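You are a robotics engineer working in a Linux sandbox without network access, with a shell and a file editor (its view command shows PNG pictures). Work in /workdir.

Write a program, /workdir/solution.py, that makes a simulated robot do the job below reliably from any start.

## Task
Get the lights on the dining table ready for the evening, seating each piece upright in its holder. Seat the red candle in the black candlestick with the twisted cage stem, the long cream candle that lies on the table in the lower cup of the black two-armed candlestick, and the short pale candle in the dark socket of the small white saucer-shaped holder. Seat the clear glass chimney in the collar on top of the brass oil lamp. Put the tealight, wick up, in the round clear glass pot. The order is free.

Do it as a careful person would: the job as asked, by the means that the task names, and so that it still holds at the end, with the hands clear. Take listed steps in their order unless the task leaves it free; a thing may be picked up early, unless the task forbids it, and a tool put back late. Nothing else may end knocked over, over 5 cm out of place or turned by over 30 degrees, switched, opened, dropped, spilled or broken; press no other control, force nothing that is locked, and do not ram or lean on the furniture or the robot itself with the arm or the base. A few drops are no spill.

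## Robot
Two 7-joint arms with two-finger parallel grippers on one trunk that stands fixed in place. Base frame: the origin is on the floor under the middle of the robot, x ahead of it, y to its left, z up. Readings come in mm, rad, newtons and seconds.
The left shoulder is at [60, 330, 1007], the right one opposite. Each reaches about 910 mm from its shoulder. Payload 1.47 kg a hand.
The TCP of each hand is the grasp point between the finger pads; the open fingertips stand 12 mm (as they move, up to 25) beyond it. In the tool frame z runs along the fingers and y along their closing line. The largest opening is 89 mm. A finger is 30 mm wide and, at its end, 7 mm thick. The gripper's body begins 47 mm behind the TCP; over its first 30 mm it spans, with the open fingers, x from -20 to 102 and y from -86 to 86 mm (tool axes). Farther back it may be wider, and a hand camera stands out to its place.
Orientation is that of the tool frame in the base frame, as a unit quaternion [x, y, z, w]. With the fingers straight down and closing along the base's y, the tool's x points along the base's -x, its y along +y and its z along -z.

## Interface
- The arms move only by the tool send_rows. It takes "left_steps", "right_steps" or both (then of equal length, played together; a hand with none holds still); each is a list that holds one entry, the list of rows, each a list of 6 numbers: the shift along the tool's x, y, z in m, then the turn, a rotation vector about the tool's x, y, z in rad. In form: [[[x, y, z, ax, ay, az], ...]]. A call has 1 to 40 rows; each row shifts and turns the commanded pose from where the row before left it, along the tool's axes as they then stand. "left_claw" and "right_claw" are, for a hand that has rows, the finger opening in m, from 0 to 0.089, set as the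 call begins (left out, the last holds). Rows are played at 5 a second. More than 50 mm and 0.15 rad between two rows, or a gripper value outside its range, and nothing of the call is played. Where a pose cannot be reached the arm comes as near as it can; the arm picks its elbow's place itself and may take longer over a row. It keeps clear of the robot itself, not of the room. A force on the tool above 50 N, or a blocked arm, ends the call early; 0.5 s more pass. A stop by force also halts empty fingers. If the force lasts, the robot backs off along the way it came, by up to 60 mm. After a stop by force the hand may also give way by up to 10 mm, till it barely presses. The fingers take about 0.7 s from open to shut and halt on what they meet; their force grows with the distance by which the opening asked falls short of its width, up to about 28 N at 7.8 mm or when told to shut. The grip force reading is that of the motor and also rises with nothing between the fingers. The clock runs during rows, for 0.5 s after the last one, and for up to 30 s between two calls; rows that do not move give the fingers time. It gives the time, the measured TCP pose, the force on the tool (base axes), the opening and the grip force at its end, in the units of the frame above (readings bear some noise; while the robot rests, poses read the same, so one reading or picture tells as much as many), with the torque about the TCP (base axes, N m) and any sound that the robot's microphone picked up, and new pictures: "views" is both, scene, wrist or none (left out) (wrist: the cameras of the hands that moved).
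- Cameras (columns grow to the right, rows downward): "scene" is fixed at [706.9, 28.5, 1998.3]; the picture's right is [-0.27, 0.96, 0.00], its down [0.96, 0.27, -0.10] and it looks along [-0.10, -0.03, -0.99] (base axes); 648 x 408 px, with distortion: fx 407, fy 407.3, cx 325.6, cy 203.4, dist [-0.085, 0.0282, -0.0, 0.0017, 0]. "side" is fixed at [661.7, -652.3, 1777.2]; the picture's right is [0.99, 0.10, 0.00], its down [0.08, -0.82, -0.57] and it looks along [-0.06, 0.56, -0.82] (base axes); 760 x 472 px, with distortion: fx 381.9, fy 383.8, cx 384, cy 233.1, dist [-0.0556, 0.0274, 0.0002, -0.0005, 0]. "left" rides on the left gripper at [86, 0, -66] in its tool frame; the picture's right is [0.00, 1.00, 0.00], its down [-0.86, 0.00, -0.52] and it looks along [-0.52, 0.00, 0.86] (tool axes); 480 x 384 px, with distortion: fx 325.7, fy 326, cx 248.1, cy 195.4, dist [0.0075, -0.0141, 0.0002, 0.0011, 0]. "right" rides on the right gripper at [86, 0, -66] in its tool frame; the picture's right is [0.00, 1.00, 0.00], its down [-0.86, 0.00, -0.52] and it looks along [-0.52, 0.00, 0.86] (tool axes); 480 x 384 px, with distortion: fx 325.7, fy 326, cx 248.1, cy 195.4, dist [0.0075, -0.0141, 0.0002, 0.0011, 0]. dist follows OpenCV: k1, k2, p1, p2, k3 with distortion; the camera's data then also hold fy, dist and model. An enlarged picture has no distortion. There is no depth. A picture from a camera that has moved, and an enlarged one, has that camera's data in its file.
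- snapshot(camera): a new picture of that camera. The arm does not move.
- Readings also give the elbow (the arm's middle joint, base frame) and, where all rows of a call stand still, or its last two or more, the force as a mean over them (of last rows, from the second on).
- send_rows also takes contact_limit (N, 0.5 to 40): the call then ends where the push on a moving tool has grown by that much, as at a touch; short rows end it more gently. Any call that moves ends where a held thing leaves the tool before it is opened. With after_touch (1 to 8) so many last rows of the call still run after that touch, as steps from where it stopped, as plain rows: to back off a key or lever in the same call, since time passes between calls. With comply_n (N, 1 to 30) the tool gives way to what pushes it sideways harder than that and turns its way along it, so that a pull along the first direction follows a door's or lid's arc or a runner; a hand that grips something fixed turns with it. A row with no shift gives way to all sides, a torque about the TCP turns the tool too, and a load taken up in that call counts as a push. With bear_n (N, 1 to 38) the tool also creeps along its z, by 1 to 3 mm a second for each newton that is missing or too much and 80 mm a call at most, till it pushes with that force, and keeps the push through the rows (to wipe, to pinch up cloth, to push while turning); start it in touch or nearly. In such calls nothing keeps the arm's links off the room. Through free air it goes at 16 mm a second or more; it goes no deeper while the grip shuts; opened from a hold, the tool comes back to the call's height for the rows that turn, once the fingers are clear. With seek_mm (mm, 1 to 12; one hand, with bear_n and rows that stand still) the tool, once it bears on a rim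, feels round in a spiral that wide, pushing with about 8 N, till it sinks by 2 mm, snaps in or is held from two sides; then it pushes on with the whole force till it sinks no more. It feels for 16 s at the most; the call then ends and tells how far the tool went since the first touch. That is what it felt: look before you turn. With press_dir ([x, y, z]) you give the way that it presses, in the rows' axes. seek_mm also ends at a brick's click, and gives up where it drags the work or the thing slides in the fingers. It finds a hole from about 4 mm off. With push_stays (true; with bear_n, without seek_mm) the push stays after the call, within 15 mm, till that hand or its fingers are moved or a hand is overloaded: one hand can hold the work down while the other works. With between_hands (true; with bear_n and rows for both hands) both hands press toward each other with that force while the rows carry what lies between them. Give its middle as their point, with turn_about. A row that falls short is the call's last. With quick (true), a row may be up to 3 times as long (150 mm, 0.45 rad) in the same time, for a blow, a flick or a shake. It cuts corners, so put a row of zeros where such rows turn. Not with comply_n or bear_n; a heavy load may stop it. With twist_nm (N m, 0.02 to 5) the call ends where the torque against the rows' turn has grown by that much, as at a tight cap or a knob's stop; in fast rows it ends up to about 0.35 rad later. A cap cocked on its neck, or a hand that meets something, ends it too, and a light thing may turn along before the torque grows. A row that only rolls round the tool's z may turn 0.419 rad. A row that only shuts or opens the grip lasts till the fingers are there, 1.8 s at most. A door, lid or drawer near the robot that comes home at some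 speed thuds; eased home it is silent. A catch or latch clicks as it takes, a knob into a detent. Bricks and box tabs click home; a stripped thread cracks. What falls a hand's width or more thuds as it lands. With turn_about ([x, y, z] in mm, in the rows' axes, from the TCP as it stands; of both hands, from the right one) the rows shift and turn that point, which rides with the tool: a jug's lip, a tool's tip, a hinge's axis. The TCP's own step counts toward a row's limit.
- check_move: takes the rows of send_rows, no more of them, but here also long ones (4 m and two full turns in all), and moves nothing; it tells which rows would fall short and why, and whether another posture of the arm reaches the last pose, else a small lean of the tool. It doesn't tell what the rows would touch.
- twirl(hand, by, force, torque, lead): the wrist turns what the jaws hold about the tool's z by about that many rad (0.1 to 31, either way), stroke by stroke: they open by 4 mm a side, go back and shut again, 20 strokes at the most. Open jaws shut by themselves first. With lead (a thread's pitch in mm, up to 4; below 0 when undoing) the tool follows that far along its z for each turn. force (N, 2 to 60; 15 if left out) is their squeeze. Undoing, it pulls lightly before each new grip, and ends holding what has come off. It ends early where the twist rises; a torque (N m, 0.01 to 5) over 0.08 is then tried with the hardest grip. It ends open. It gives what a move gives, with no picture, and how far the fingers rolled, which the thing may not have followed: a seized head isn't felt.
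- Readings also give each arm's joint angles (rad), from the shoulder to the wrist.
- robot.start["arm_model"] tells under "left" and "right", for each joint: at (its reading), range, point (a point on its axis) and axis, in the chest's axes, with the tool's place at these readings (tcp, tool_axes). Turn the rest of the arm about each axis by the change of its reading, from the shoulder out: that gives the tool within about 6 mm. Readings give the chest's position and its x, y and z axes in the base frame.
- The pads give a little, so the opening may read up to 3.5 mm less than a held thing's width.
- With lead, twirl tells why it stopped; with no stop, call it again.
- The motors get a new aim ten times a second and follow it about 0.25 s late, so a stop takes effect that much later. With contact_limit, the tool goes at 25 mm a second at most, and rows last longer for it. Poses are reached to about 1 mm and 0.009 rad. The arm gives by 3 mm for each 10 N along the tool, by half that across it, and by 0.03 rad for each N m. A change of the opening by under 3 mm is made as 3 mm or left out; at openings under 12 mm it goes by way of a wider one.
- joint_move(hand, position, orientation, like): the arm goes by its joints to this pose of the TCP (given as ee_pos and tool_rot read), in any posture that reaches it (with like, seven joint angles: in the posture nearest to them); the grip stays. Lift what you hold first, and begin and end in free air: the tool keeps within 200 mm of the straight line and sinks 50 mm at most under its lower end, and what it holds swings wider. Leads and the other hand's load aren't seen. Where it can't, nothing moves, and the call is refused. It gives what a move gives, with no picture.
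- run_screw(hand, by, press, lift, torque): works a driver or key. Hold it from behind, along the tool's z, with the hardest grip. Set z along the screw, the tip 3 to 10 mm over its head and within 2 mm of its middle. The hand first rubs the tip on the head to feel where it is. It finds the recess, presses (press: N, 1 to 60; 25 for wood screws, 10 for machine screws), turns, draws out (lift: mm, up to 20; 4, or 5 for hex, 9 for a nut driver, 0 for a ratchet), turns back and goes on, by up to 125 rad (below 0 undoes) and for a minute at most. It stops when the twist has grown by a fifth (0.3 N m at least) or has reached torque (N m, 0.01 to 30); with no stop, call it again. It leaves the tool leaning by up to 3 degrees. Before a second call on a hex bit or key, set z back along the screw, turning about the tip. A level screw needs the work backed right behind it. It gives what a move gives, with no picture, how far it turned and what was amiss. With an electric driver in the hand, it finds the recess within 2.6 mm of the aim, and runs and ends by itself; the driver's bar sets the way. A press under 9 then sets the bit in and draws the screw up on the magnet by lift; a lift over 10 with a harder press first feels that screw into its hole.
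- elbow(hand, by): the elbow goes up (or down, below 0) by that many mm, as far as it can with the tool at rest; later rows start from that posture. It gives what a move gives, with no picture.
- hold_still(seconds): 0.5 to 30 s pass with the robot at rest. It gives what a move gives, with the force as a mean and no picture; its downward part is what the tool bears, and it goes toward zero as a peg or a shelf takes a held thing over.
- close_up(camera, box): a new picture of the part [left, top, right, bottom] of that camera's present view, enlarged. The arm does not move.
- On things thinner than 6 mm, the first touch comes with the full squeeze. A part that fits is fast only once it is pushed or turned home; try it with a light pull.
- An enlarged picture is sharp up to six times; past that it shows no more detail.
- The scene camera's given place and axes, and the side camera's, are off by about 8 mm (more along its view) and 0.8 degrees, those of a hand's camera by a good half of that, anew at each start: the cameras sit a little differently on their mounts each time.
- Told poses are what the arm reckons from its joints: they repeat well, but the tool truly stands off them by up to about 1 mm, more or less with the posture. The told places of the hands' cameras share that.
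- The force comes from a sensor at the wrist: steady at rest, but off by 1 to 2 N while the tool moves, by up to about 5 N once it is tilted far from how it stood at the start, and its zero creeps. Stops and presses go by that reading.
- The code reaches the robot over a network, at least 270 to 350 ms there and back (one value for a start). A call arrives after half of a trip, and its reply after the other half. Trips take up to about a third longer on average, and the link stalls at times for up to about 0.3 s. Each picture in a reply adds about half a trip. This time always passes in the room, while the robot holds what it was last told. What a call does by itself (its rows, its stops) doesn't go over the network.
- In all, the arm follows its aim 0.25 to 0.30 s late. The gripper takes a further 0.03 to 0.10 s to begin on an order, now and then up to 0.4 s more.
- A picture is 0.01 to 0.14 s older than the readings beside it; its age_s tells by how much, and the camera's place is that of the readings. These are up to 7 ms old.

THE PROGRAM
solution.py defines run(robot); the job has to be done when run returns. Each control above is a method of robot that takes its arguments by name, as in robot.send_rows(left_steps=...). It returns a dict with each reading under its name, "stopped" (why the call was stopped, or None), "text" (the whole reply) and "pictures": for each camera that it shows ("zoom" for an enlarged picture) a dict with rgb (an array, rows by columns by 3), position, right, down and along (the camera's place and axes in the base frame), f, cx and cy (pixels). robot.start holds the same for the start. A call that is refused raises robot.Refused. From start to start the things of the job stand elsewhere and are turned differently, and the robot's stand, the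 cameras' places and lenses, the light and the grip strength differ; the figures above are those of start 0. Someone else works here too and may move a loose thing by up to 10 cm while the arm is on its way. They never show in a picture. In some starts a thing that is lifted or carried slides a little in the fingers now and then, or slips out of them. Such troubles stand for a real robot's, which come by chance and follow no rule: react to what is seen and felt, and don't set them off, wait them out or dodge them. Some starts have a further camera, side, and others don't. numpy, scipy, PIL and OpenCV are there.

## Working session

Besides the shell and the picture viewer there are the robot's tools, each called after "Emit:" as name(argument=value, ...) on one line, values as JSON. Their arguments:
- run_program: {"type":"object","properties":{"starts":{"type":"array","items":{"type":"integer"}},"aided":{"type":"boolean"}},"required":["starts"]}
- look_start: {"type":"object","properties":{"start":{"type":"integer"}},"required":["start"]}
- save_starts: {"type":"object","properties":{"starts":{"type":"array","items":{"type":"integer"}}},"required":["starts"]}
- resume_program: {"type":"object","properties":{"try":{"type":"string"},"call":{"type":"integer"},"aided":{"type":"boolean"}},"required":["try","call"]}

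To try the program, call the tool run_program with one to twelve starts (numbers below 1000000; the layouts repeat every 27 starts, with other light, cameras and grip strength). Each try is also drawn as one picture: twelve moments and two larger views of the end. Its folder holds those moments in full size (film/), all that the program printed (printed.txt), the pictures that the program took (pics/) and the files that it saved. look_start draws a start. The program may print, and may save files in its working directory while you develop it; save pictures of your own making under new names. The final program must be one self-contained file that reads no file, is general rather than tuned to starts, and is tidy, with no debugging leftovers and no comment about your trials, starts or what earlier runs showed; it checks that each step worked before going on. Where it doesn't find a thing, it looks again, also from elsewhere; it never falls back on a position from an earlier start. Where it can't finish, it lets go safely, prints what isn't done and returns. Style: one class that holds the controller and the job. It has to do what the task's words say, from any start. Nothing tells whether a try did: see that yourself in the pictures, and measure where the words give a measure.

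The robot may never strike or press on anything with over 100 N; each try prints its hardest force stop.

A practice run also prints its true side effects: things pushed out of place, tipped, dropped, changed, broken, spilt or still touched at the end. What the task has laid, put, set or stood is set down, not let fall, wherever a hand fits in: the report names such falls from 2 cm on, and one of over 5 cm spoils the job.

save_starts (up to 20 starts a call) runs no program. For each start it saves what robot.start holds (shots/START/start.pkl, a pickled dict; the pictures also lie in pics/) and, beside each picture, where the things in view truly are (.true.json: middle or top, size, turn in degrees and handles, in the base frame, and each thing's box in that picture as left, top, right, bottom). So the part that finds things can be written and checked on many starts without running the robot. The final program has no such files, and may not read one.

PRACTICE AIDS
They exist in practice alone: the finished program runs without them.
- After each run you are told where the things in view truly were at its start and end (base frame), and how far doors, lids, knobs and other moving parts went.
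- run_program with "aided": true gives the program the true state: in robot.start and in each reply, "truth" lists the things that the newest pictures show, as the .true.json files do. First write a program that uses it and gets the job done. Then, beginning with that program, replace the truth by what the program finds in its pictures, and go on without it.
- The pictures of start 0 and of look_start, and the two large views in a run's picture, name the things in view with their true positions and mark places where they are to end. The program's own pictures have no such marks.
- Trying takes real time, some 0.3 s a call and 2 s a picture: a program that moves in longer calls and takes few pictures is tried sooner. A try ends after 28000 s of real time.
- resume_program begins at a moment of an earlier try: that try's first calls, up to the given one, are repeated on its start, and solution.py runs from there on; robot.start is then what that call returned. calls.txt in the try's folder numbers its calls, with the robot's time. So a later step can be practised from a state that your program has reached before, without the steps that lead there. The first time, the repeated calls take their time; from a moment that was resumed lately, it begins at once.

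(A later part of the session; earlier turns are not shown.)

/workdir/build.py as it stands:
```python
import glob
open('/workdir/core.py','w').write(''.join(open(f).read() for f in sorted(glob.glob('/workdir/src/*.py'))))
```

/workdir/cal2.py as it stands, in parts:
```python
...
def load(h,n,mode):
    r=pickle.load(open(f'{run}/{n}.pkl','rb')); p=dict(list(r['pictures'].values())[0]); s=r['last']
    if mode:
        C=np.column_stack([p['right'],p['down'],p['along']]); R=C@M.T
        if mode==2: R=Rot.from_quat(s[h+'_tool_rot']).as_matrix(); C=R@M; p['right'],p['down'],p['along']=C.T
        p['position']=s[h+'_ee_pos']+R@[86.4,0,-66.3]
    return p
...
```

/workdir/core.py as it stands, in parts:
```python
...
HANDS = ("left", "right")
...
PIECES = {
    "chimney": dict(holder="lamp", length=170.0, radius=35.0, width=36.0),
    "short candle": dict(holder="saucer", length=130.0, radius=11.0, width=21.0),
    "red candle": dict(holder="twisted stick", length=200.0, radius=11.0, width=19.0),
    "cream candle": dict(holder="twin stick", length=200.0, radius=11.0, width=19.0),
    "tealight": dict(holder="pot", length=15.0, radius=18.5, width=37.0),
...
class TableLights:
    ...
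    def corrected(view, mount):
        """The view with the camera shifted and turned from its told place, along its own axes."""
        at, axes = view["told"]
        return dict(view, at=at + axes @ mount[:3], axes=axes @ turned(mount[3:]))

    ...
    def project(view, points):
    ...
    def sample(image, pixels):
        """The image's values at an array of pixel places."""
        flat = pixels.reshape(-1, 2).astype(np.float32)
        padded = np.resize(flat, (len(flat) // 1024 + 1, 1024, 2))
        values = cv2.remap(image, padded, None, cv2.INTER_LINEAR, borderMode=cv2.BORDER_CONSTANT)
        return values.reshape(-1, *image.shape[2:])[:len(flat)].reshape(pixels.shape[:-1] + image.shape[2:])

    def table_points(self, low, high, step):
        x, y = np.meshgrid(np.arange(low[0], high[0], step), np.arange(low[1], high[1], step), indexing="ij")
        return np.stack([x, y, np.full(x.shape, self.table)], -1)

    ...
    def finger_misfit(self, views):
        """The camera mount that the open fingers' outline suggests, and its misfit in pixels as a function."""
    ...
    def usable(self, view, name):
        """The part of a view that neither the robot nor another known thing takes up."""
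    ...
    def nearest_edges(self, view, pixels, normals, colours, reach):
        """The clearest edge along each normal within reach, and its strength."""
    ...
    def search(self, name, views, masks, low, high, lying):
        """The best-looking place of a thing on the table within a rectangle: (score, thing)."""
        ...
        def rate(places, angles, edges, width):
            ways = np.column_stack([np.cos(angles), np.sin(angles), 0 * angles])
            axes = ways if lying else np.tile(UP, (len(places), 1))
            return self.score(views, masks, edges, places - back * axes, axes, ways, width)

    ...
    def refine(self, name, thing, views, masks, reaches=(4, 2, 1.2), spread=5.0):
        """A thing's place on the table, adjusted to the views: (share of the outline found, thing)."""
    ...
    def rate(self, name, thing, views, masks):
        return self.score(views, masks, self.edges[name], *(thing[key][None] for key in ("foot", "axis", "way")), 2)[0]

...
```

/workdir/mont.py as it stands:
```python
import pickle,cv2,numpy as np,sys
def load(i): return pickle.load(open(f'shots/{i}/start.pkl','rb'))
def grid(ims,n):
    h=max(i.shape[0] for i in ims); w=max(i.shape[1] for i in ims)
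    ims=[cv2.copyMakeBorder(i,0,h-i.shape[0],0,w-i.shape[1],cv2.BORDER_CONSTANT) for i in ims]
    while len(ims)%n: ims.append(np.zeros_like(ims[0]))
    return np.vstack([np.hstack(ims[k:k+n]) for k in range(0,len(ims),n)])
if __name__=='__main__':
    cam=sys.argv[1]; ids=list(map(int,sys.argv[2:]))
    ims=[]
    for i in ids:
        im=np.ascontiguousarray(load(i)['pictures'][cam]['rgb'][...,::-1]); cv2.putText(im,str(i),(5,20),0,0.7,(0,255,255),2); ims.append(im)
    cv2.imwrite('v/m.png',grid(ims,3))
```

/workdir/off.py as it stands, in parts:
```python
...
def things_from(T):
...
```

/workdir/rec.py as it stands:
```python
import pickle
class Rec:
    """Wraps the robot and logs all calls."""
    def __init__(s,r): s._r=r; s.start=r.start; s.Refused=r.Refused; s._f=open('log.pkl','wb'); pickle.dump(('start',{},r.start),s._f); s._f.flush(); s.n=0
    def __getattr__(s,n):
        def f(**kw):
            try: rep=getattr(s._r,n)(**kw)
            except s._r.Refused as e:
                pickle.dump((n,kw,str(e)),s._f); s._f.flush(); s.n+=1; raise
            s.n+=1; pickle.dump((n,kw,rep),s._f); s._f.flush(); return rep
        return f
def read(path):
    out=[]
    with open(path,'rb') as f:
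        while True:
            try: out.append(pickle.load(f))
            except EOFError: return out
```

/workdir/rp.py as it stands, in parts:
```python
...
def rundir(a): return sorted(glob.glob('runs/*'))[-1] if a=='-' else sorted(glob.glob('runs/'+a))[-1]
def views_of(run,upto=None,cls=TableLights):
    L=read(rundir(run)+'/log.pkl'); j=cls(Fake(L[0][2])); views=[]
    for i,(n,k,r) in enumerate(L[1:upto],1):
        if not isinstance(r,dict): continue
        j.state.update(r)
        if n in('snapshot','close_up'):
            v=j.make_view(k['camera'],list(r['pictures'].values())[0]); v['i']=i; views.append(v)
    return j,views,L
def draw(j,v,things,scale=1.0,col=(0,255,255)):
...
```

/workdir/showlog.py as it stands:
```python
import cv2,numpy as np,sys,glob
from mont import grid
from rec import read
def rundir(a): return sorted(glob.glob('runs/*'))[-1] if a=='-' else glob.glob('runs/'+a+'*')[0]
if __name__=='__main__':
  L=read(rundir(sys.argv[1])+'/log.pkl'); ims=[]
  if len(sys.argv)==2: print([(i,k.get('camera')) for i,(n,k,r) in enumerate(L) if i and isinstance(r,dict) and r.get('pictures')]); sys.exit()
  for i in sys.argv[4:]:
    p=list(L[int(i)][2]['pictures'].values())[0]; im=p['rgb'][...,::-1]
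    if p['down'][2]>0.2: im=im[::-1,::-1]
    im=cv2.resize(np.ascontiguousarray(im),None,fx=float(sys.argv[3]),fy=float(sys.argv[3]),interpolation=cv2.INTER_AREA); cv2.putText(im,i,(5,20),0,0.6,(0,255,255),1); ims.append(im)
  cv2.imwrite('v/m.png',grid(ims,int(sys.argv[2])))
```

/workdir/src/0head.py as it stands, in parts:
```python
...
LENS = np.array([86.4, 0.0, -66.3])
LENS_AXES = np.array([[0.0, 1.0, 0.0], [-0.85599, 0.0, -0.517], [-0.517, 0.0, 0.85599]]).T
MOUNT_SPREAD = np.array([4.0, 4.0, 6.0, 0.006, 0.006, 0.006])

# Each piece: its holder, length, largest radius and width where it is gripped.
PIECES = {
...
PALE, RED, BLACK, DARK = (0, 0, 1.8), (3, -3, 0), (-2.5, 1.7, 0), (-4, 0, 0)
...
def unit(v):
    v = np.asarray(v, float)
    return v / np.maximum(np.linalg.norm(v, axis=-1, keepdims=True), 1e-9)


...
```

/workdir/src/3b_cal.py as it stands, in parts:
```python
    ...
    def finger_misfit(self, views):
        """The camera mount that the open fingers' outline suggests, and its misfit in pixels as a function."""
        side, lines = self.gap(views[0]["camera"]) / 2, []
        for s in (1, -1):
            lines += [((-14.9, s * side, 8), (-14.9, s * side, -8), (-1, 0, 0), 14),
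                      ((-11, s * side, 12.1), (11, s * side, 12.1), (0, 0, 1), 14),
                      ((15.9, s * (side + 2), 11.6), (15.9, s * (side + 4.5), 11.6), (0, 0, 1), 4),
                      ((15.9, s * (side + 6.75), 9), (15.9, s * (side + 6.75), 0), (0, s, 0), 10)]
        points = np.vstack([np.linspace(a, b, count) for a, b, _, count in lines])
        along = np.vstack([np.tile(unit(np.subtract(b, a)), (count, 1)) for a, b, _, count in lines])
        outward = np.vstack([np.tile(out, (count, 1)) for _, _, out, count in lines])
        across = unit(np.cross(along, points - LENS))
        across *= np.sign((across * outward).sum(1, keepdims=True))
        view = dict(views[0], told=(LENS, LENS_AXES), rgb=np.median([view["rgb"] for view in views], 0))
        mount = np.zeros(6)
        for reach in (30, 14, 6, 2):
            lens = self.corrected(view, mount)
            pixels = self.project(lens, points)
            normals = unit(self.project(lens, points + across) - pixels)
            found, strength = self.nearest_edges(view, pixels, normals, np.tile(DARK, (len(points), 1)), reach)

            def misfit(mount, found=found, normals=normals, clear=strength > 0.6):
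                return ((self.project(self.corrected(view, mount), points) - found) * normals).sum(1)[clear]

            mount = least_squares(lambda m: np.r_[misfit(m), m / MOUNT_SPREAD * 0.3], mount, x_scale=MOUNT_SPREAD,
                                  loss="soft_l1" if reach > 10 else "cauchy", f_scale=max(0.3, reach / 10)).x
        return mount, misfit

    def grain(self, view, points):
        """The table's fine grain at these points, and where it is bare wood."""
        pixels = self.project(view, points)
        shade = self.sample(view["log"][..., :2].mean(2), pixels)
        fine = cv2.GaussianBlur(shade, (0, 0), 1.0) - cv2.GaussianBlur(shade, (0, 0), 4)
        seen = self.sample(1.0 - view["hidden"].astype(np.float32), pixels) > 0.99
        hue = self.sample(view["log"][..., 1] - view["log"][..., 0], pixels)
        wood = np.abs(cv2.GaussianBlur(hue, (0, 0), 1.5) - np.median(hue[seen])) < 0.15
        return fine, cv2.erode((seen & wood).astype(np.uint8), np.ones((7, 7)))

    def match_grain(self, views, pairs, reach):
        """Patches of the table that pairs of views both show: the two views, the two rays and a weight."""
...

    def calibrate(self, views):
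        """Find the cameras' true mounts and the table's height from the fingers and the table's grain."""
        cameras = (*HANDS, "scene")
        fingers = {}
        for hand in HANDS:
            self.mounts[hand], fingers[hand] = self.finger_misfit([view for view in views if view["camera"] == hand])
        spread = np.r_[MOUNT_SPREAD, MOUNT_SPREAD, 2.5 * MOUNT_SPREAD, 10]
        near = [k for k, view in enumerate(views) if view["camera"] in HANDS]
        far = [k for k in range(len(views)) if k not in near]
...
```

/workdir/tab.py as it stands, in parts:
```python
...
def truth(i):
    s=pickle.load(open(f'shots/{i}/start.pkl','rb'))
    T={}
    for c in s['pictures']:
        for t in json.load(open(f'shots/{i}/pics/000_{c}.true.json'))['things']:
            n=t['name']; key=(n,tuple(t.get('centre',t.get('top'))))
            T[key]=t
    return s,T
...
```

View /workdir/v/m.png

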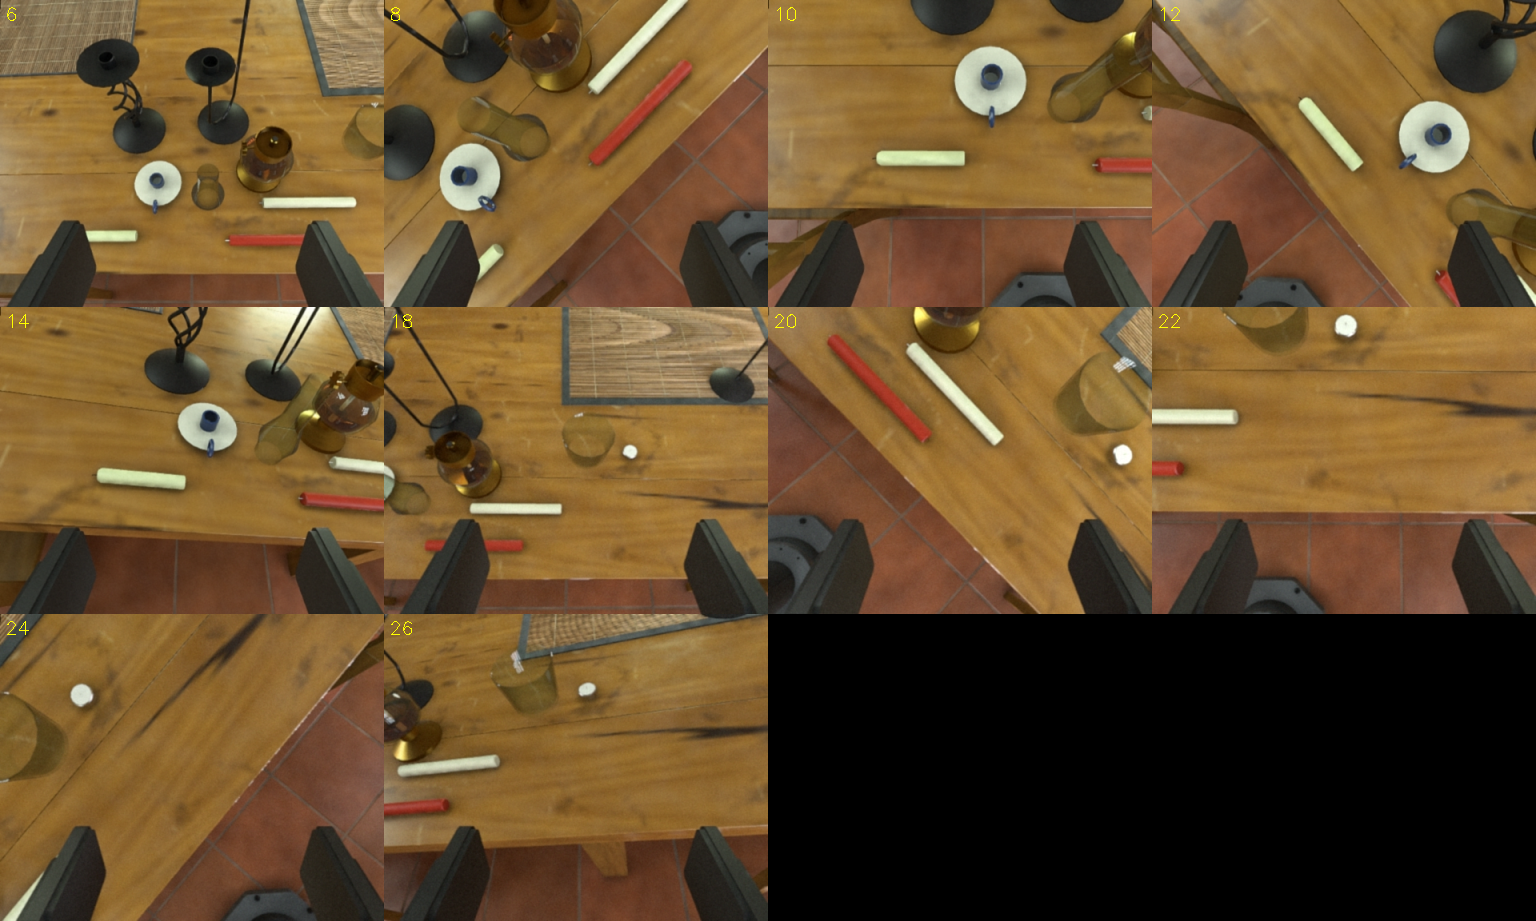

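```bash
cd /workdir && cat cal2.py; cat fing2.py | head -60; python3 showlog.py 009_start4 2 1 29 30
```

```text
from fing import *
from scipy.ndimage import map_coordinates
src=open('fing2.py').read(); exec(src[src.index('def edges'):src.index('g=np.array([15')])
run=glob.glob('runs/006*')[0]
def load(h,n,mode):
    r=pickle.load(open(f'{run}/{n}.pkl','rb')); p=dict(list(r['pictures'].values())[0]); s=r['last']
    if mode:
        C=np.column_stack([p['right'],p['down'],p['along']]); R=C@M.T
        if mode==2: R=Rot.from_quat(s[h+'_tool_rot']).as_matrix(); C=R@M; p['right'],p['down'],p['along']=C.T
        p['position']=s[h+'_ee_pos']+R@[86.4,0,-66.3]
    return p
def toolcam(p,d=np.zeros(6)):
    return cam(dict(p,position=np.array([86.4,0,-66.3]),right=M[:,0],down=M[:,1],along=M[:,2]),d)
g=np.array([14.9,12.1,15.9,11.6,51.2])
def fingers(P):
    img=np.max([p['rgb'][...,0] for p in P],0).astype(np.float32); d=np.zeros(6); p=P[0]; E=list(edges(g))[0]
    for reach in(30,14,6,2):
        q,n,ok=meas(toolcam(p,d),img,g,reach)
        f=lambda d:((proj(toolcam(p,d),E)-q)*n).sum(1)[ok]
        r=least_squares(lambda d:np.r_[f(d),d[:3]/5*.3,d[3:]/.006*.3],d,loss='soft_l1' if reach>10 else 'cauchy',f_scale=max(.3,reach/10),x_scale=[1,1,1,.003,.003,.003]); d=r.x
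    return d,f
import cal
src=open('cal.py').read(); s=src[src.index('def calib'):src.index("if __name__")]
s=s.replace('verbose=True','ff=None,d0=None,verbose=True').replace('d[6]=z;','d[6]=z; d[:6]=d0;').replace('.ravel(),x[:3]','.ravel(),ff(x[:6])*2,x[:3]').replace('if verbose:','if it==2:').replace('(16,4,3)','(8,3,3)')
exec(s)
if __name__=='__main__':
  out={}
  for h,c in (('left',(660,330)),('right',(680,-330))):
    for mode in (0,1,2):
        P=[load(h,f'cal_{h}{k}',mode) for k in range(7)]
        d,f=fingers(P); print(h,mode,'fingers',d[:3].round(2),np.degrees(d[3:]).round(3),np.abs(f(d)).mean())
        x=calib(P,c,ff=f,d0=d); print(np.abs(f(x[:6])).mean()); calib(P[:4],c,ff=f,d0=d); calib([P[k] for k in (0,1,2,4,5)],c,ff=f,d0=d)
        out[h,mode]=x
  pickle.dump(out,open('cal0.pkl','wb'))
from fing import *
from scipy.ndimage import map_coordinates
run=glob.glob('runs/006*')[0]
for h in('left','right'):
  for k in range(0,7,2):
    r=pickle.load(open(f'{run}/cal_{h}{k}.pkl','rb')); p=r['pictures'][h]; s=r['last']; R=Rot.from_quat(s[h+'_tool_rot']).as_matrix()
    print(h,(R.T@(p['position']-s[h+'_ee_pos'])).round(2),(R.T@p['along']).round(4),(R.T@p['right']).round(4))
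def edges(g):
    # g: pad half width, pad tip, body half width, body tip, outer y
    px,pz,bx,bz,by=g; out=[]
    for s in(-1,1):
        y=44.45
        out+=[([-px,s*y,8],[-px,s*y,-8],[-1,0,0]),([-11,s*y,pz],[11,s*y,pz],[0,0,1]),([bx,s*46.5,bz],[bx,s*49,bz],[0,0,1]),([bx,s*by,9],[bx,s*by,0],[0,s,0])]
    P=[];T=[];O=[]
    for (a,b,o),n in zip(out,[14,14,4,10]*2):
        a,b=np.array(a),np.array(b)
        for t in np.linspace(0,1,n): P.append(a+(b-a)*t); T.append((b-a)/np.linalg.norm(b-a)); O.append(o)
    return map(np.array,(P,T,O))
def normals(c,P,T,O):
    u=proj(c,P); t=proj(c,P+T*.1)-u; n=np.c_[-t[:,1],t[:,0]]; n/=np.linalg.norm(n,axis=1)[:,None]
    n*=np.sign(((proj(c,P+O*.1)-u)*n).sum(1))[:,None]; return u,n
def meas(c,img,g,reach):
    u,n=normals(c,*edges(g)); s=np.arange(-reach-2,reach+2.01,.25)
    S=u[:,None]+n[:,None]*s[None,:,None]
    v=map_coordinates(img,[S[...,1],S[...,0]],order=1,mode='nearest')
    G=np.gradient(cv2.GaussianBlur(v,(0,0),3,sigmaY=.01),axis=1)*4
    k=G.argmax(1); k=np.clip(k,1,len(s)-2); i=np.arange(len(k)); a,b,cc=G[i,k-1],G[i,k],G[i,k+1]
    o=s[k]+.25*np.clip(.5*(a-cc)/np.minimum(a-2*b+cc,-1e-6),-1,1)
    return u+n*o[:,None],n,b>5
g=np.array([15,12,15.8,12.5,50.3]); data=[]
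for i in range(40):
    s=pickle.load(open(f'shots/{i}/start.pkl','rb'))
    for h in('left','right'):
        p=s['pictures'][h]; img=p['rgb'][...,0].astype(np.float32); d=np.zeros(6)
        for reach in(30,14,6,2):
            q,n,ok=meas(toolcam(p,d),img,g,reach)
            f=lambda d:np.r_[((proj(toolcam(p,d),list(edges(g))[0])-q)*n).sum(1)[ok],d[:3]/5*.3,d[3:]/.006*.3]
            r=least_squares(f,d,loss='soft_l1' if reach>10 else 'cauchy',f_scale=max(.3,reach/10),x_scale=[1,1,1,.003,.003,.003]); d=r.x
        data.append([p,q,n,ok,d,np.median(np.abs(r.fun)),ok.mean()])
D=np.array([x[4] for x in data]); print(D.mean(0).round(4),D.std(0).round(4)); print(np.round([x[5] for x in data],2))
good=[x for x in data if x[5]<.5 and x[6]>.8]
pickle.dump([[{k:v for k,v in x[0].items()},*x[1:]] for x in good],open('fing.pkl','wb'))
def f(z):
    P=list(edges(z[:5]))[0]; out=[]
    for k,(p,q,n,ok,*_) in enumerate(good):
        d=z[5+6*k:11+6*k]; out+=[((proj(toolcam(p,d),P)-q)*n).sum(1)[ok],d[:3]/5*.3,d[3:]/.006*.3]
    return np.concatenate(out)
good=good[:50]
r=least_squares(f,np.r_[g,np.concatenate([x[4] for x in good])],loss='soft_l1',f_scale=.3,x_scale='jac',max_nfev=15)
print(r.x[:5].round(2),np.median(np.abs(r.fun))); D=r.x[5:].reshape(-1,6); print(D.mean(0).round(4),D.std(0).round(4)); print(D[:2].round(4))
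```

View /workdir/v/m.png

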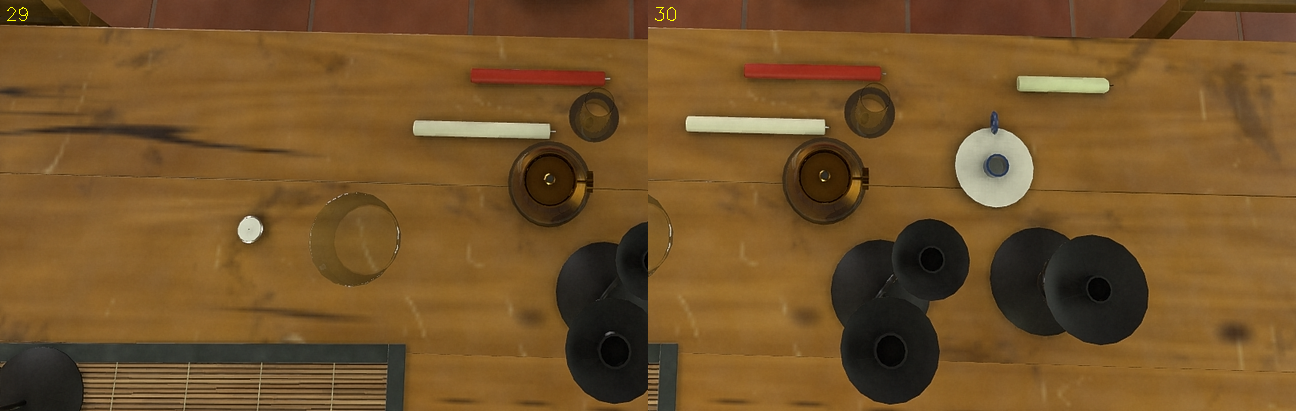

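```bash
cd /workdir && cat > t4.py <<'EOF'
from rp import *
c=pickle.load(open('cal0.pkl','rb'))
for k,x in c.items(): print(k,x[:3],np.degrees(x[3:6]),x[6:])
j,views,L=views_of('008_start0')
for h in HANDS:
    m,f=j.finger_misfit([v for v in views if v['camera']==h]); print(h,m[:3],np.degrees(m[3:]),len(f(m)),np.abs(f(m)).mean())
    for v in views:
        if v['camera']==h:
            m,f=j.finger_misfit([v]); print('    ',m[:3],np.degrees(m[3:]),len(f(m)),np.abs(f(m)).mean())
EOF
python3 t4.py; cat cal.py
```

```text
('left', 0) [-0.99 -2.25 -6.61] [-0.05  0.25  0.29] [760.05]
('left', 1) [-1.02 -2.25 -6.6 ] [-0.06  0.25  0.28] [759.31]
('left', 2) [-0.95 -2.24 -6.61] [-0.04  0.23  0.3 ] [760.11]
('right', 0) [-1.78 -1.29  6.86] [-0.07  0.24 -0.31] [759.78]
('right', 1) [-1.84 -1.2   6.82] [-0.01  0.28 -0.3 ] [760.12]
('right', 2) [-0.91 -0.82  6.22] [0.04 0.12 0.24] [761.34]
left [-0.83 -0.08 -7.43] [1.1  0.18 0.29] 54 0.21587346022013457
     [-1.5  -1.72 -6.73] [0.25 0.43 0.19] 59 0.16902868957500666
     [-1.   -1.53 -6.87] [0.33 0.25 0.28] 53 0.1118028816362279
     [-1.25 -1.83 -6.78] [0.18 0.34 0.23] 63 0.12555077894752084
     [-0.9  -1.69 -6.81] [0.24 0.18 0.26] 67 0.08802454746597378
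     [-0.92 -1.63 -6.88] [0.32 0.21 0.28] 55 0.21203969131183384
right [-1.59 -0.7   6.66] [ 0.33  0.16 -0.3 ] 63 0.1716893191146834
     [-1.18 -0.88  6.71] [ 0.21 -0.02 -0.24] 61 0.09522692684954347
     [-1.21 -1.07  6.76] [ 0.11 -0.01 -0.26] 57 0.08483069125361495
     [-1.2  -1.01  6.76] [ 0.12 -0.03 -0.27] 47 0.07607904532633582
     [-1.31 -0.84  6.72] [ 0.21  0.03 -0.28] 58 0.09850349547637972
     [-1.14 -1.02  6.79] [ 0.13 -0.04 -0.23] 57 0.07783627906258836
import pickle,cv2,numpy as np,sys,glob,time
from scipy.spatial.transform import Rotation as Rot
from scipy.optimize import least_squares
def pic(run,n):
    return list(pickle.load(open(glob.glob(f'runs/{run}*')[0]+f'/{n}.pkl','rb'))['pictures'].values())[0]
def cam(p,d=np.zeros(6)):
    C=np.column_stack([p['right'],p['down'],p['along']]); u,_,v=np.linalg.svd(C); C=u@v
    return dict(o=p['position']+C@d[:3],C=C@Rot.from_rotvec(d[3:]).as_matrix(),K=np.array([[p['f'],0,p['cx']],[0,p.get('fy',p['f']),p['cy']],[0,0,1]]),D=np.array(p.get('dist',np.zeros(5)),float),rgb=p['rgb'])
def proj(c,P):
    q=(np.asarray(P,float)-c['o'])@c['C']; z=np.maximum(q[...,2],1); x=q[...,0]/z;y=q[...,1]/z
    r=np.minimum(x*x+y*y,2); k1,k2,p1,p2,_=c['D']; s=1+k1*r+k2*r*r
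    return np.stack([c['K'][0,0]*(x*s+2*p1*x*y+p2*(r+2*x*x))+c['K'][0,2],c['K'][1,1]*(y*s+p1*(r+2*y*y)+2*p2*x*y)+c['K'][1,2]],-1)
def rays(c,uv):
    n=cv2.undistortPoints(np.asarray(uv,float).reshape(-1,1,2),c['K'],c['D']).reshape(-1,2)
    return np.c_[n,np.ones(len(n))]@c['C'].T
def onz(c,uv,z):
    r=rays(c,uv); return c['o']+r*((z-c['o'][2])/r[:,2])[:,None]
def top(c,x0,y0,n,z,img=None,s=1.):
    X,Y=np.meshgrid(x0+np.arange(n)*s,y0+np.arange(n)*s,indexing='ij')
    uv=proj(c,np.stack([X,Y,np.full_like(X,z)],-1)).astype(np.float32)
    return cv2.remap(c['rgb'] if img is None else img,uv[...,0],uv[...,1],cv2.INTER_CUBIC,borderMode=cv2.BORDER_CONSTANT)
def calib(pics,centre,z=760.,verbose=True):
    d=np.zeros(7); d[6]=z; n=400; x0,y0=centre[0]-n/2,centre[1]-n/2
    for it,search in enumerate((16,4,3)):
        cs=[cam(p,d[:6]) for p in pics]; T=[];V=[]
        for c in cs:
            t=top(c,x0,y0,n,d[6]).astype(np.float32); L=np.log(t+4)
            wood=(L[...,0]-L[...,2]>.35)&(L[...,0]-L[...,1]<.55)&(t[...,0]>45)
            V.append(cv2.erode(wood.astype(np.uint8),np.ones((7,7))))
            g=L[...,:2].mean(-1); T.append(cv2.GaussianBlur(g,(0,0),1.2)-cv2.GaussianBlur(g,(0,0),5))
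        M=[];h=16
        for i in range(len(cs)):
          for j in range(i):
            for a in range(h+search,n-h-search,20):
              for b in range(h+search,n-h-search,20):
                if V[i][a-h:a+h+1,b-h:b+h+1].mean()<.97 or V[j][a-h:a+h+1,b-h:b+h+1].mean()<.97: continue
                S=cv2.matchTemplate(T[j][a-h-search:a+h+search+1,b-h-search:b+h+search+1],T[i][a-h:a+h+1,b-h:b+h+1],cv2.TM_CCOEFF_NORMED)
                r,c=np.unravel_index(S.argmax(),S.shape)
                if S[r,c]<.75 or min(r,c)<1 or max(r,c)>=2*search: continue
                s=S[r-1:r+2,c-1:c+2].astype(float)
                g=np.array([s[2,1]-s[0,1],s[1,2]-s[1,0]])/2
                hxy=(s[2,2]+s[0,0]-s[0,2]-s[2,0])/4
                H=-np.array([[s[2,1]+s[0,1]-2*s[1,1],hxy],[hxy,s[1,2]+s[1,0]-2*s[1,1]]])
                if np.linalg.eigvalsh(H)[0]<.004: continue
                o=np.array([r,c])-search+np.linalg.solve(H,g)
                W=np.linalg.cholesky(H/(1.03-S[r,c])).T
                P=np.array([x0+a,y0+b,d[6]])
                M.append((i,j,(P-cs[i]['o'])@cs[i]['C'],(P+[*o,0]-cs[j]['o'])@cs[j]['C'],W))
        I,J,RI,RJ,W=map(np.array,zip(*M))
        def res(x):
            cs=[cam(p,x[:6]) for p in pics]; O=np.array([c['o'] for c in cs]); C=np.array([c['C'] for c in cs])
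            def hit(k,r):
                w=np.einsum('nij,nj->ni',C[k],r); return (O[k]+w*((x[6]-O[k][:,2])/w[:,2])[:,None])[:,:2]
            return np.r_[np.einsum('nij,nj->ni',W,hit(I,RI)-hit(J,RJ)).ravel(),x[:3]/5*.3,x[3:6]/.008*.3]
        for fs in (3,1,.4) if it==0 else (.4,):
            r=least_squares(res,d,loss='cauchy',f_scale=fs,x_scale=[1,1,1,.003,.003,.003,1]); d=r.x
        if verbose: print(len(M),d[:3].round(2),np.degrees(d[3:6]).round(3),d[6].round(2),np.median(np.abs(r.fun)).round(3))
    return d
if __name__=='__main__':
    out={}
    for h,c in (('left',(660,330)),('right',(680,-330))):
        P=[pic('006',f'cal_{h}{k}') for k in range(7)]
        t=time.time(); out[h]=calib(P,c); print(time.time()-t)
        calib(P[:4],c); calib([P[k] for k in (0,1,2,4,5)],c)
    pickle.dump(out,open('cal0.pkl','wb'))
```

```bash
cd /workdir && python3 - <<'EOF'
s=open('src/3b_cal.py').read()
a=s.index('        view = dict(views[0], told=(LENS')
b=s.index('    def grain(')
s=s[:a]+'''        lens, mount = dict(views[0], told=(LENS, LENS_AXES)), np.zeros(6)
        for reach in (30, 14, 6, 2):
            pixels = self.project(self.corrected(lens, mount), points)
            normals = unit(self.project(self.corrected(lens, mount), points + across) - pixels)
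            seen = [self.nearest_edges(view, pixels, normals, np.tile(DARK, (len(points), 1)), reach) for view in views]
            found, strength = map(np.array, zip(*seen))

            def misfit(mount, found=found, normals=normals, clear=strength > 0.6):
                return ((self.project(self.corrected(lens, mount), points) - found) * normals).sum(2)[clear]

            mount = least_squares(lambda m: np.r_[misfit(m), m / MOUNT_SPREAD * 0.7], mount, x_scale=MOUNT_SPREAD,
                                  loss="soft_l1" if reach > 10 else "cauchy", f_scale=max(0.3, reach / 10)).x
        return mount, misfit

'''+s[b:]
a=s.index('    def calibrate(')
s=s[:a]+'''    def grain_misfit(self, views, matches, mounts, table):
        """How far matched rays miss each other on the table, and its slopes by each view's mount and the height."""
        first, second, rays, other_rays, weights = matches
        placed = [self.corrected(view, mount) for view, mount in zip(views, mounts)]
        at, axes = (np.array([view[key] for view in placed]) for key in ("at", "axes"))
        error, slopes = np.zeros((len(first), 2)), np.zeros((len(first), 2, mounts.size + 1))
        for sign, index, local in ((1, first, rays), (-1, second, other_rays)):
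            ray = np.einsum("nij,nj->ni", axes[index], local)
            stretch = (table - at[index, 2:]) / ray[:, 2:]
            error += sign * (at[index] + stretch * ray)[:, :2]
            slant = ray[:, :2] / ray[:, 2:]
            by_shift = axes[index, :2] - slant[..., None] * axes[index, 2:]
            by_mount = np.concatenate([by_shift, np.cross((stretch * local)[:, None], by_shift)], 2)
            for k in range(6):
                slopes[np.arange(len(first)), :, 6 * index + k] = sign * by_mount[..., k]
            slopes[..., -1] += sign * slant
        return np.einsum("nij,nj->ni", weights, error).ravel(), (weights @ slopes).reshape(2 * len(first), -1)

    def calibrate(self, views):
        """Find the cameras' true mounts and the table's height from the fingers and the table's grain.

        The unknowns are the three mounts, each view's own small error and the table's height.
        """
        cameras = (*HANDS, "scene")
        owner = np.array([cameras.index(view["camera"]) for view in views])
        near, far = np.flatnonzero(owner < 2), np.flatnonzero(owner == 2)
        mounts, fingers = zip(*(self.finger_misfit([view for view in views if view["camera"] == hand])
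                                for hand in HANDS))
        spread = np.r_[MOUNT_SPREAD, MOUNT_SPREAD, 2.5 * MOUNT_SPREAD, np.tile(POSE_SPREAD, len(views)), 10]
        x = np.r_[np.concatenate(mounts), np.zeros(len(spread) - 12)]
        to_views = np.kron(np.hstack([np.eye(3)[owner], np.diag(owner < 2)]), np.eye(6))
        to_views = np.block([[to_views, 0 * to_views[:, :1]], [np.eye(len(x))[-1]]])
        table = self.table
        for near_reach, far_reach in ((7, 32), (3, 8), (3, 3)):
            parts = [self.match_grain(placed, pairs, reach)
                     for placed in [[self.corrected(*pair) for pair in zip(views, (to_views @ x)[:-1].reshape(-1, 6))]]
                     for pairs, reach in (([(i, j) for i in near for j in near if i < j], near_reach),
                                          ([(i, j) for i in near for j in far], far_reach))]
            if not parts[0]:
                break
            matches = [np.concatenate(column) for column in zip(*filter(None, parts))]
            for loose in np.geomspace(far_reach / 2, 0.4, 12):
                error, slopes = self.grain_misfit(views, matches, (to_views @ x)[:-1].reshape(-1, 6), table + x[-1])
                slopes = slopes @ to_views * spread
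                for k, misfit in enumerate(fingers):
                    part = slice(6 * k, 6 * k + 6)
                    rows = np.zeros((len(misfit(x[part])), len(x)))
                    rows[:, part] = np.column_stack([misfit(x[part] + step) - misfit(x[part])
                                                     for step in np.diag(MOUNT_SPREAD * 1e-3)]) / 1e-3
                    error, slopes = np.r_[error, misfit(x[part])], np.vstack([slopes, rows])
                weight = 10 / (1 + (error / loose) ** 2)
                x = x - spread * np.linalg.solve(slopes.T * weight @ slopes + np.eye(len(x)),
                                                 slopes.T * weight @ error + x / spread)
            self.table = table + x[-1]
        self.mounts = dict(zip(cameras, x[:18].reshape(3, 6)))
        self.debug = x[18:-1].reshape(-1, 6), len(matches[0]), np.median(np.abs(error))
        return [self.corrected(*pair) for pair in zip(views, (to_views @ x)[:-1].reshape(-1, 6))]

    def find_table_edge(self, views):
        """The x of the table's near edge: where the floor's red gives way to wood."""
        points = self.table_points((400, -400), (700, 400), 2)
        hues = []
        for view in views:
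            pixels = self.project(view, points)
            seen = self.sample(1 - view["hidden"].astype(np.float32), pixels) > 0.99
            hue = self.sample(view["log"][..., 1] - view["log"][..., 0], pixels)
            hues.append(((hue[4:] - hue[:-4]).clip(-0.2, 0.2) * seen[4:] * seen[:-4]).sum(1))
        return points[np.sum(hues, 0).argmax() + 2, 0, 0]
'''
open('src/3b_cal.py','w').write(s)
s=open('src/0head.py').read()
s=s.replace("0.006, 0.006, 0.006])\n","0.006, 0.006, 0.006])\nPOSE_SPREAD = np.array([0.5, 0.5, 0.5, 0.001, 0.001, 0.001])\n")
open('src/0head.py','w').write(s)
EOF
cat > t3.py <<'EOF'
from rp import *
for run in sys.argv[1:]:
    j,views,L=views_of(run); t=time.time()
    views=j.calibrate(views)
    print(run,round(time.time()-t,1),'table',round(j.table,2), 'edge',j.find_table_edge(views),j.debug[1:],j.debug[0][:10].std(0)*[1,1,1,1e3,1e3,1e3])
    for c,m in j.mounts.items(): print('  ',c,m[:3],np.degrees(m[3:]))
    pickle.dump((j.mounts,j.table,j.debug[0]),open(rundir(run)+'/cal.pkl','wb'))
EOF
python3 build.py; python3 t3.py 008_start0 008_start1 009_start{2,3,4,5,6,7}
```

```text
008_start0 7.5 table 758.44 edge 516.0 (2847, np.float64(0.13871566369248625)) [0.55 0.61 0.42 0.76 0.66 0.51]
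   left [-0.94 -2.05 -6.69] [0.07 0.22 0.28]
   right [-1.29 -0.99  6.75] [ 0.14  0.03 -0.24]
   scene [ -2.54   1.96 -16.18] [-0.83  0.63  0.1 ]
008_start1 7.7 table 759.43 edge 518.0 (3108, np.float64(0.14289226815902972)) [0.49 0.42 0.71 0.54 0.69 0.47]
   left [-3.76  1.35  5.37] [ 0.12  0.08 -0.27]
   right [-2.04 -1.22 12.11] [0.82 0.23 0.09]
   scene [-0.05  8.18  7.59] [-0.02  0.45  0.28]
009_start2 7.8 table 758.76 edge 516.0 (2856, np.float64(0.15451023227430133)) [0.44 0.7  0.7  1.01 1.37 0.63]
   left [ 1.23  2.54 -0.16] [-0.03 -0.21 -0.24]
   right [ 2.84  1.44 -7.31] [0.02 0.11 0.01]
   scene [-2.37  6.31 -6.79] [-0.17  0.72  0.06]
009_start3 7.3 table 758.35 edge 564.0 (2226, np.float64(0.14428246380693044)) [0.43 0.27 0.17 0.66 0.69 0.93]
   left [ 0.36 -4.17  2.26] [-0.11  0.43 -0.08]
   right [-2.18 -1.98 -0.92] [-0.33  0.14 -0.03]
   scene [11.21 -1.28 11.15] [-0.16  0.13  0.37]
009_start4 7.6 table 757.02 edge 518.0 (2774, np.float64(0.15067034632591342)) [0.74 0.69 0.42 1.18 2.44 2.61]
   left [ 5.21  1.44 -0.97] [ 0.3  -0.2  -0.07]
   right [ 1.11 -2.73  9.86] [-0.05  0.03 -0.16]
   scene [ 4.26 -1.32  4.42] [-0.28 -1.09 -0.34]
009_start5 6.5 table 759.31 edge 516.0 (2625, np.float64(0.1348482104072558)) [0.29 0.17 0.28 0.55 0.81 0.67]
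   left [ 0.69  0.29 -9.53] [-0.06  0.11 -0.04]
   right [2.69 0.34 3.57] [ 0.38 -0.06  0.36]
   scene [-6.5   8.14 13.2 ] [ 0.17 -0.44 -0.02]
009_start6 7.0 table 758.47 edge 516.0 (2583, np.float64(0.146901805235892)) [0.39 0.35 0.29 0.63 0.69 0.38]
   left [ 2.23 -0.23 -1.19] [0.49 0.19 0.48]
   right [-0.69 -2.59 -1.29] [-0.05 -0.47 -0.49]
   scene [ 8.7  11.7   2.54] [ 0.18 -0.07  0.54]
009_start7 7.0 table 758.71 edge 516.0 (2711, np.float64(0.13732222864180776)) [0.35 0.43 0.2  0.67 0.67 0.27]
   left [-2.57  2.32  2.05] [-0.54 -0.38  0.29]
   right [-1.1  -0.08  4.24] [ 0.11  0.05 -0.18]
   scene [ 4.02  8.53 -1.96] [-0.42  0.07 -0.08]
```

```bash
cd /workdir && cat >> rp.py <<'EOF'
def calibrated(run):
    j,views,L=views_of(run); j.mounts,j.table,d=pickle.load(open(rundir(run)+'/cal.pkl','rb'))
    views=[j.corrected(v,j.mounts[v['camera']]+(d[k] if k<len(d) else 0)) for k,v in enumerate(views)]
    j.table_edge=j.find_table_edge(views[:12])
    from tab import truth
    T=things_from(list(truth(int(run.split('start')[1]))[1].values()))
    return j,views,L,T
EOF
cat > t5.py <<'EOF'
from rp import *
for run in sys.argv[1:]:
    j,views,L,T=calibrated(run); print(run)
    for n in ['saucer','twisted stick','twin stick','lamp','red candle','cream candle','short candle','tealight','pot','chimney']:
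        t=time.time(); masks=[j.usable(v,n) for v in views]
        sc,th=j.search(n,views,masks,(j.table_edge+10,-560),(j.table_edge+480,500),'candle' in n)
        t1=time.time()-t
        sh,th=j.refine(n,th,views,masks)
        j.things[n]=th
        L_=PIECES[n]['length']/2 if 'candle' in n else 0
        err=(th['foot']+L_*th['axis']-T[n]['foot']-L_*T[n]['axis'])
        print(f'  {n:14} {sc:.2f} {sh:.2f} {j.rate(n,th,views,masks):.2f}',err,round(np.degrees(np.arctan2(th['way'][1],th['way'][0])),1),f'{t1:.1f} {time.time()-t:.1f}')
    cv2.imwrite('v/m.png',grid([draw(j,v,j.things) for v in views[:10]]+[cv2.resize(draw(j,v,j.things),(480,304)) for v in views[10:]],4))
    pickle.dump(j.things,open(rundir(run)+'/things.pkl','wb'))
EOF
python3 t5.py 009_start3
```

```text
009_start3
  saucer         0.98 0.83 0.98 [ 1.62  0.58 -1.65] 0.0 1.8 1.8
  twisted stick  0.26 0.24 0.26 [ 2.71  0.36 -1.65] 0.0 1.5 1.5
  twin stick     0.32 0.24 0.33 [ 2.72  1.4  -1.65] -25.9 2.2 2.2
  lamp           0.57 0.40 0.56 [ 0.62  0.3  -1.65] 0.0 5.7 5.7
  red candle     0.96 0.68 0.97 [ 0.59  0.24 -1.65] 89.9 3.5 3.5
  cream candle   1.00 0.77 1.00 [ 0.66  0.3  -1.65] 89.9 3.8 3.9
  short candle   0.99 0.63 0.98 [ 1.87  0.93 -1.65] 89.8 3.9 3.9
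  tealight       1.00 0.73 0.97 [-0.12 -0.   -1.65] 0.0 0.4 0.5
  pot            0.63 0.54 0.62 [ 0.52 -0.01 -1.65] 0.0 3.9 4.0
  chimney        0.69 0.60 0.69 [ 1.47  0.54 -1.65] 0.0 3.0 3.1
```

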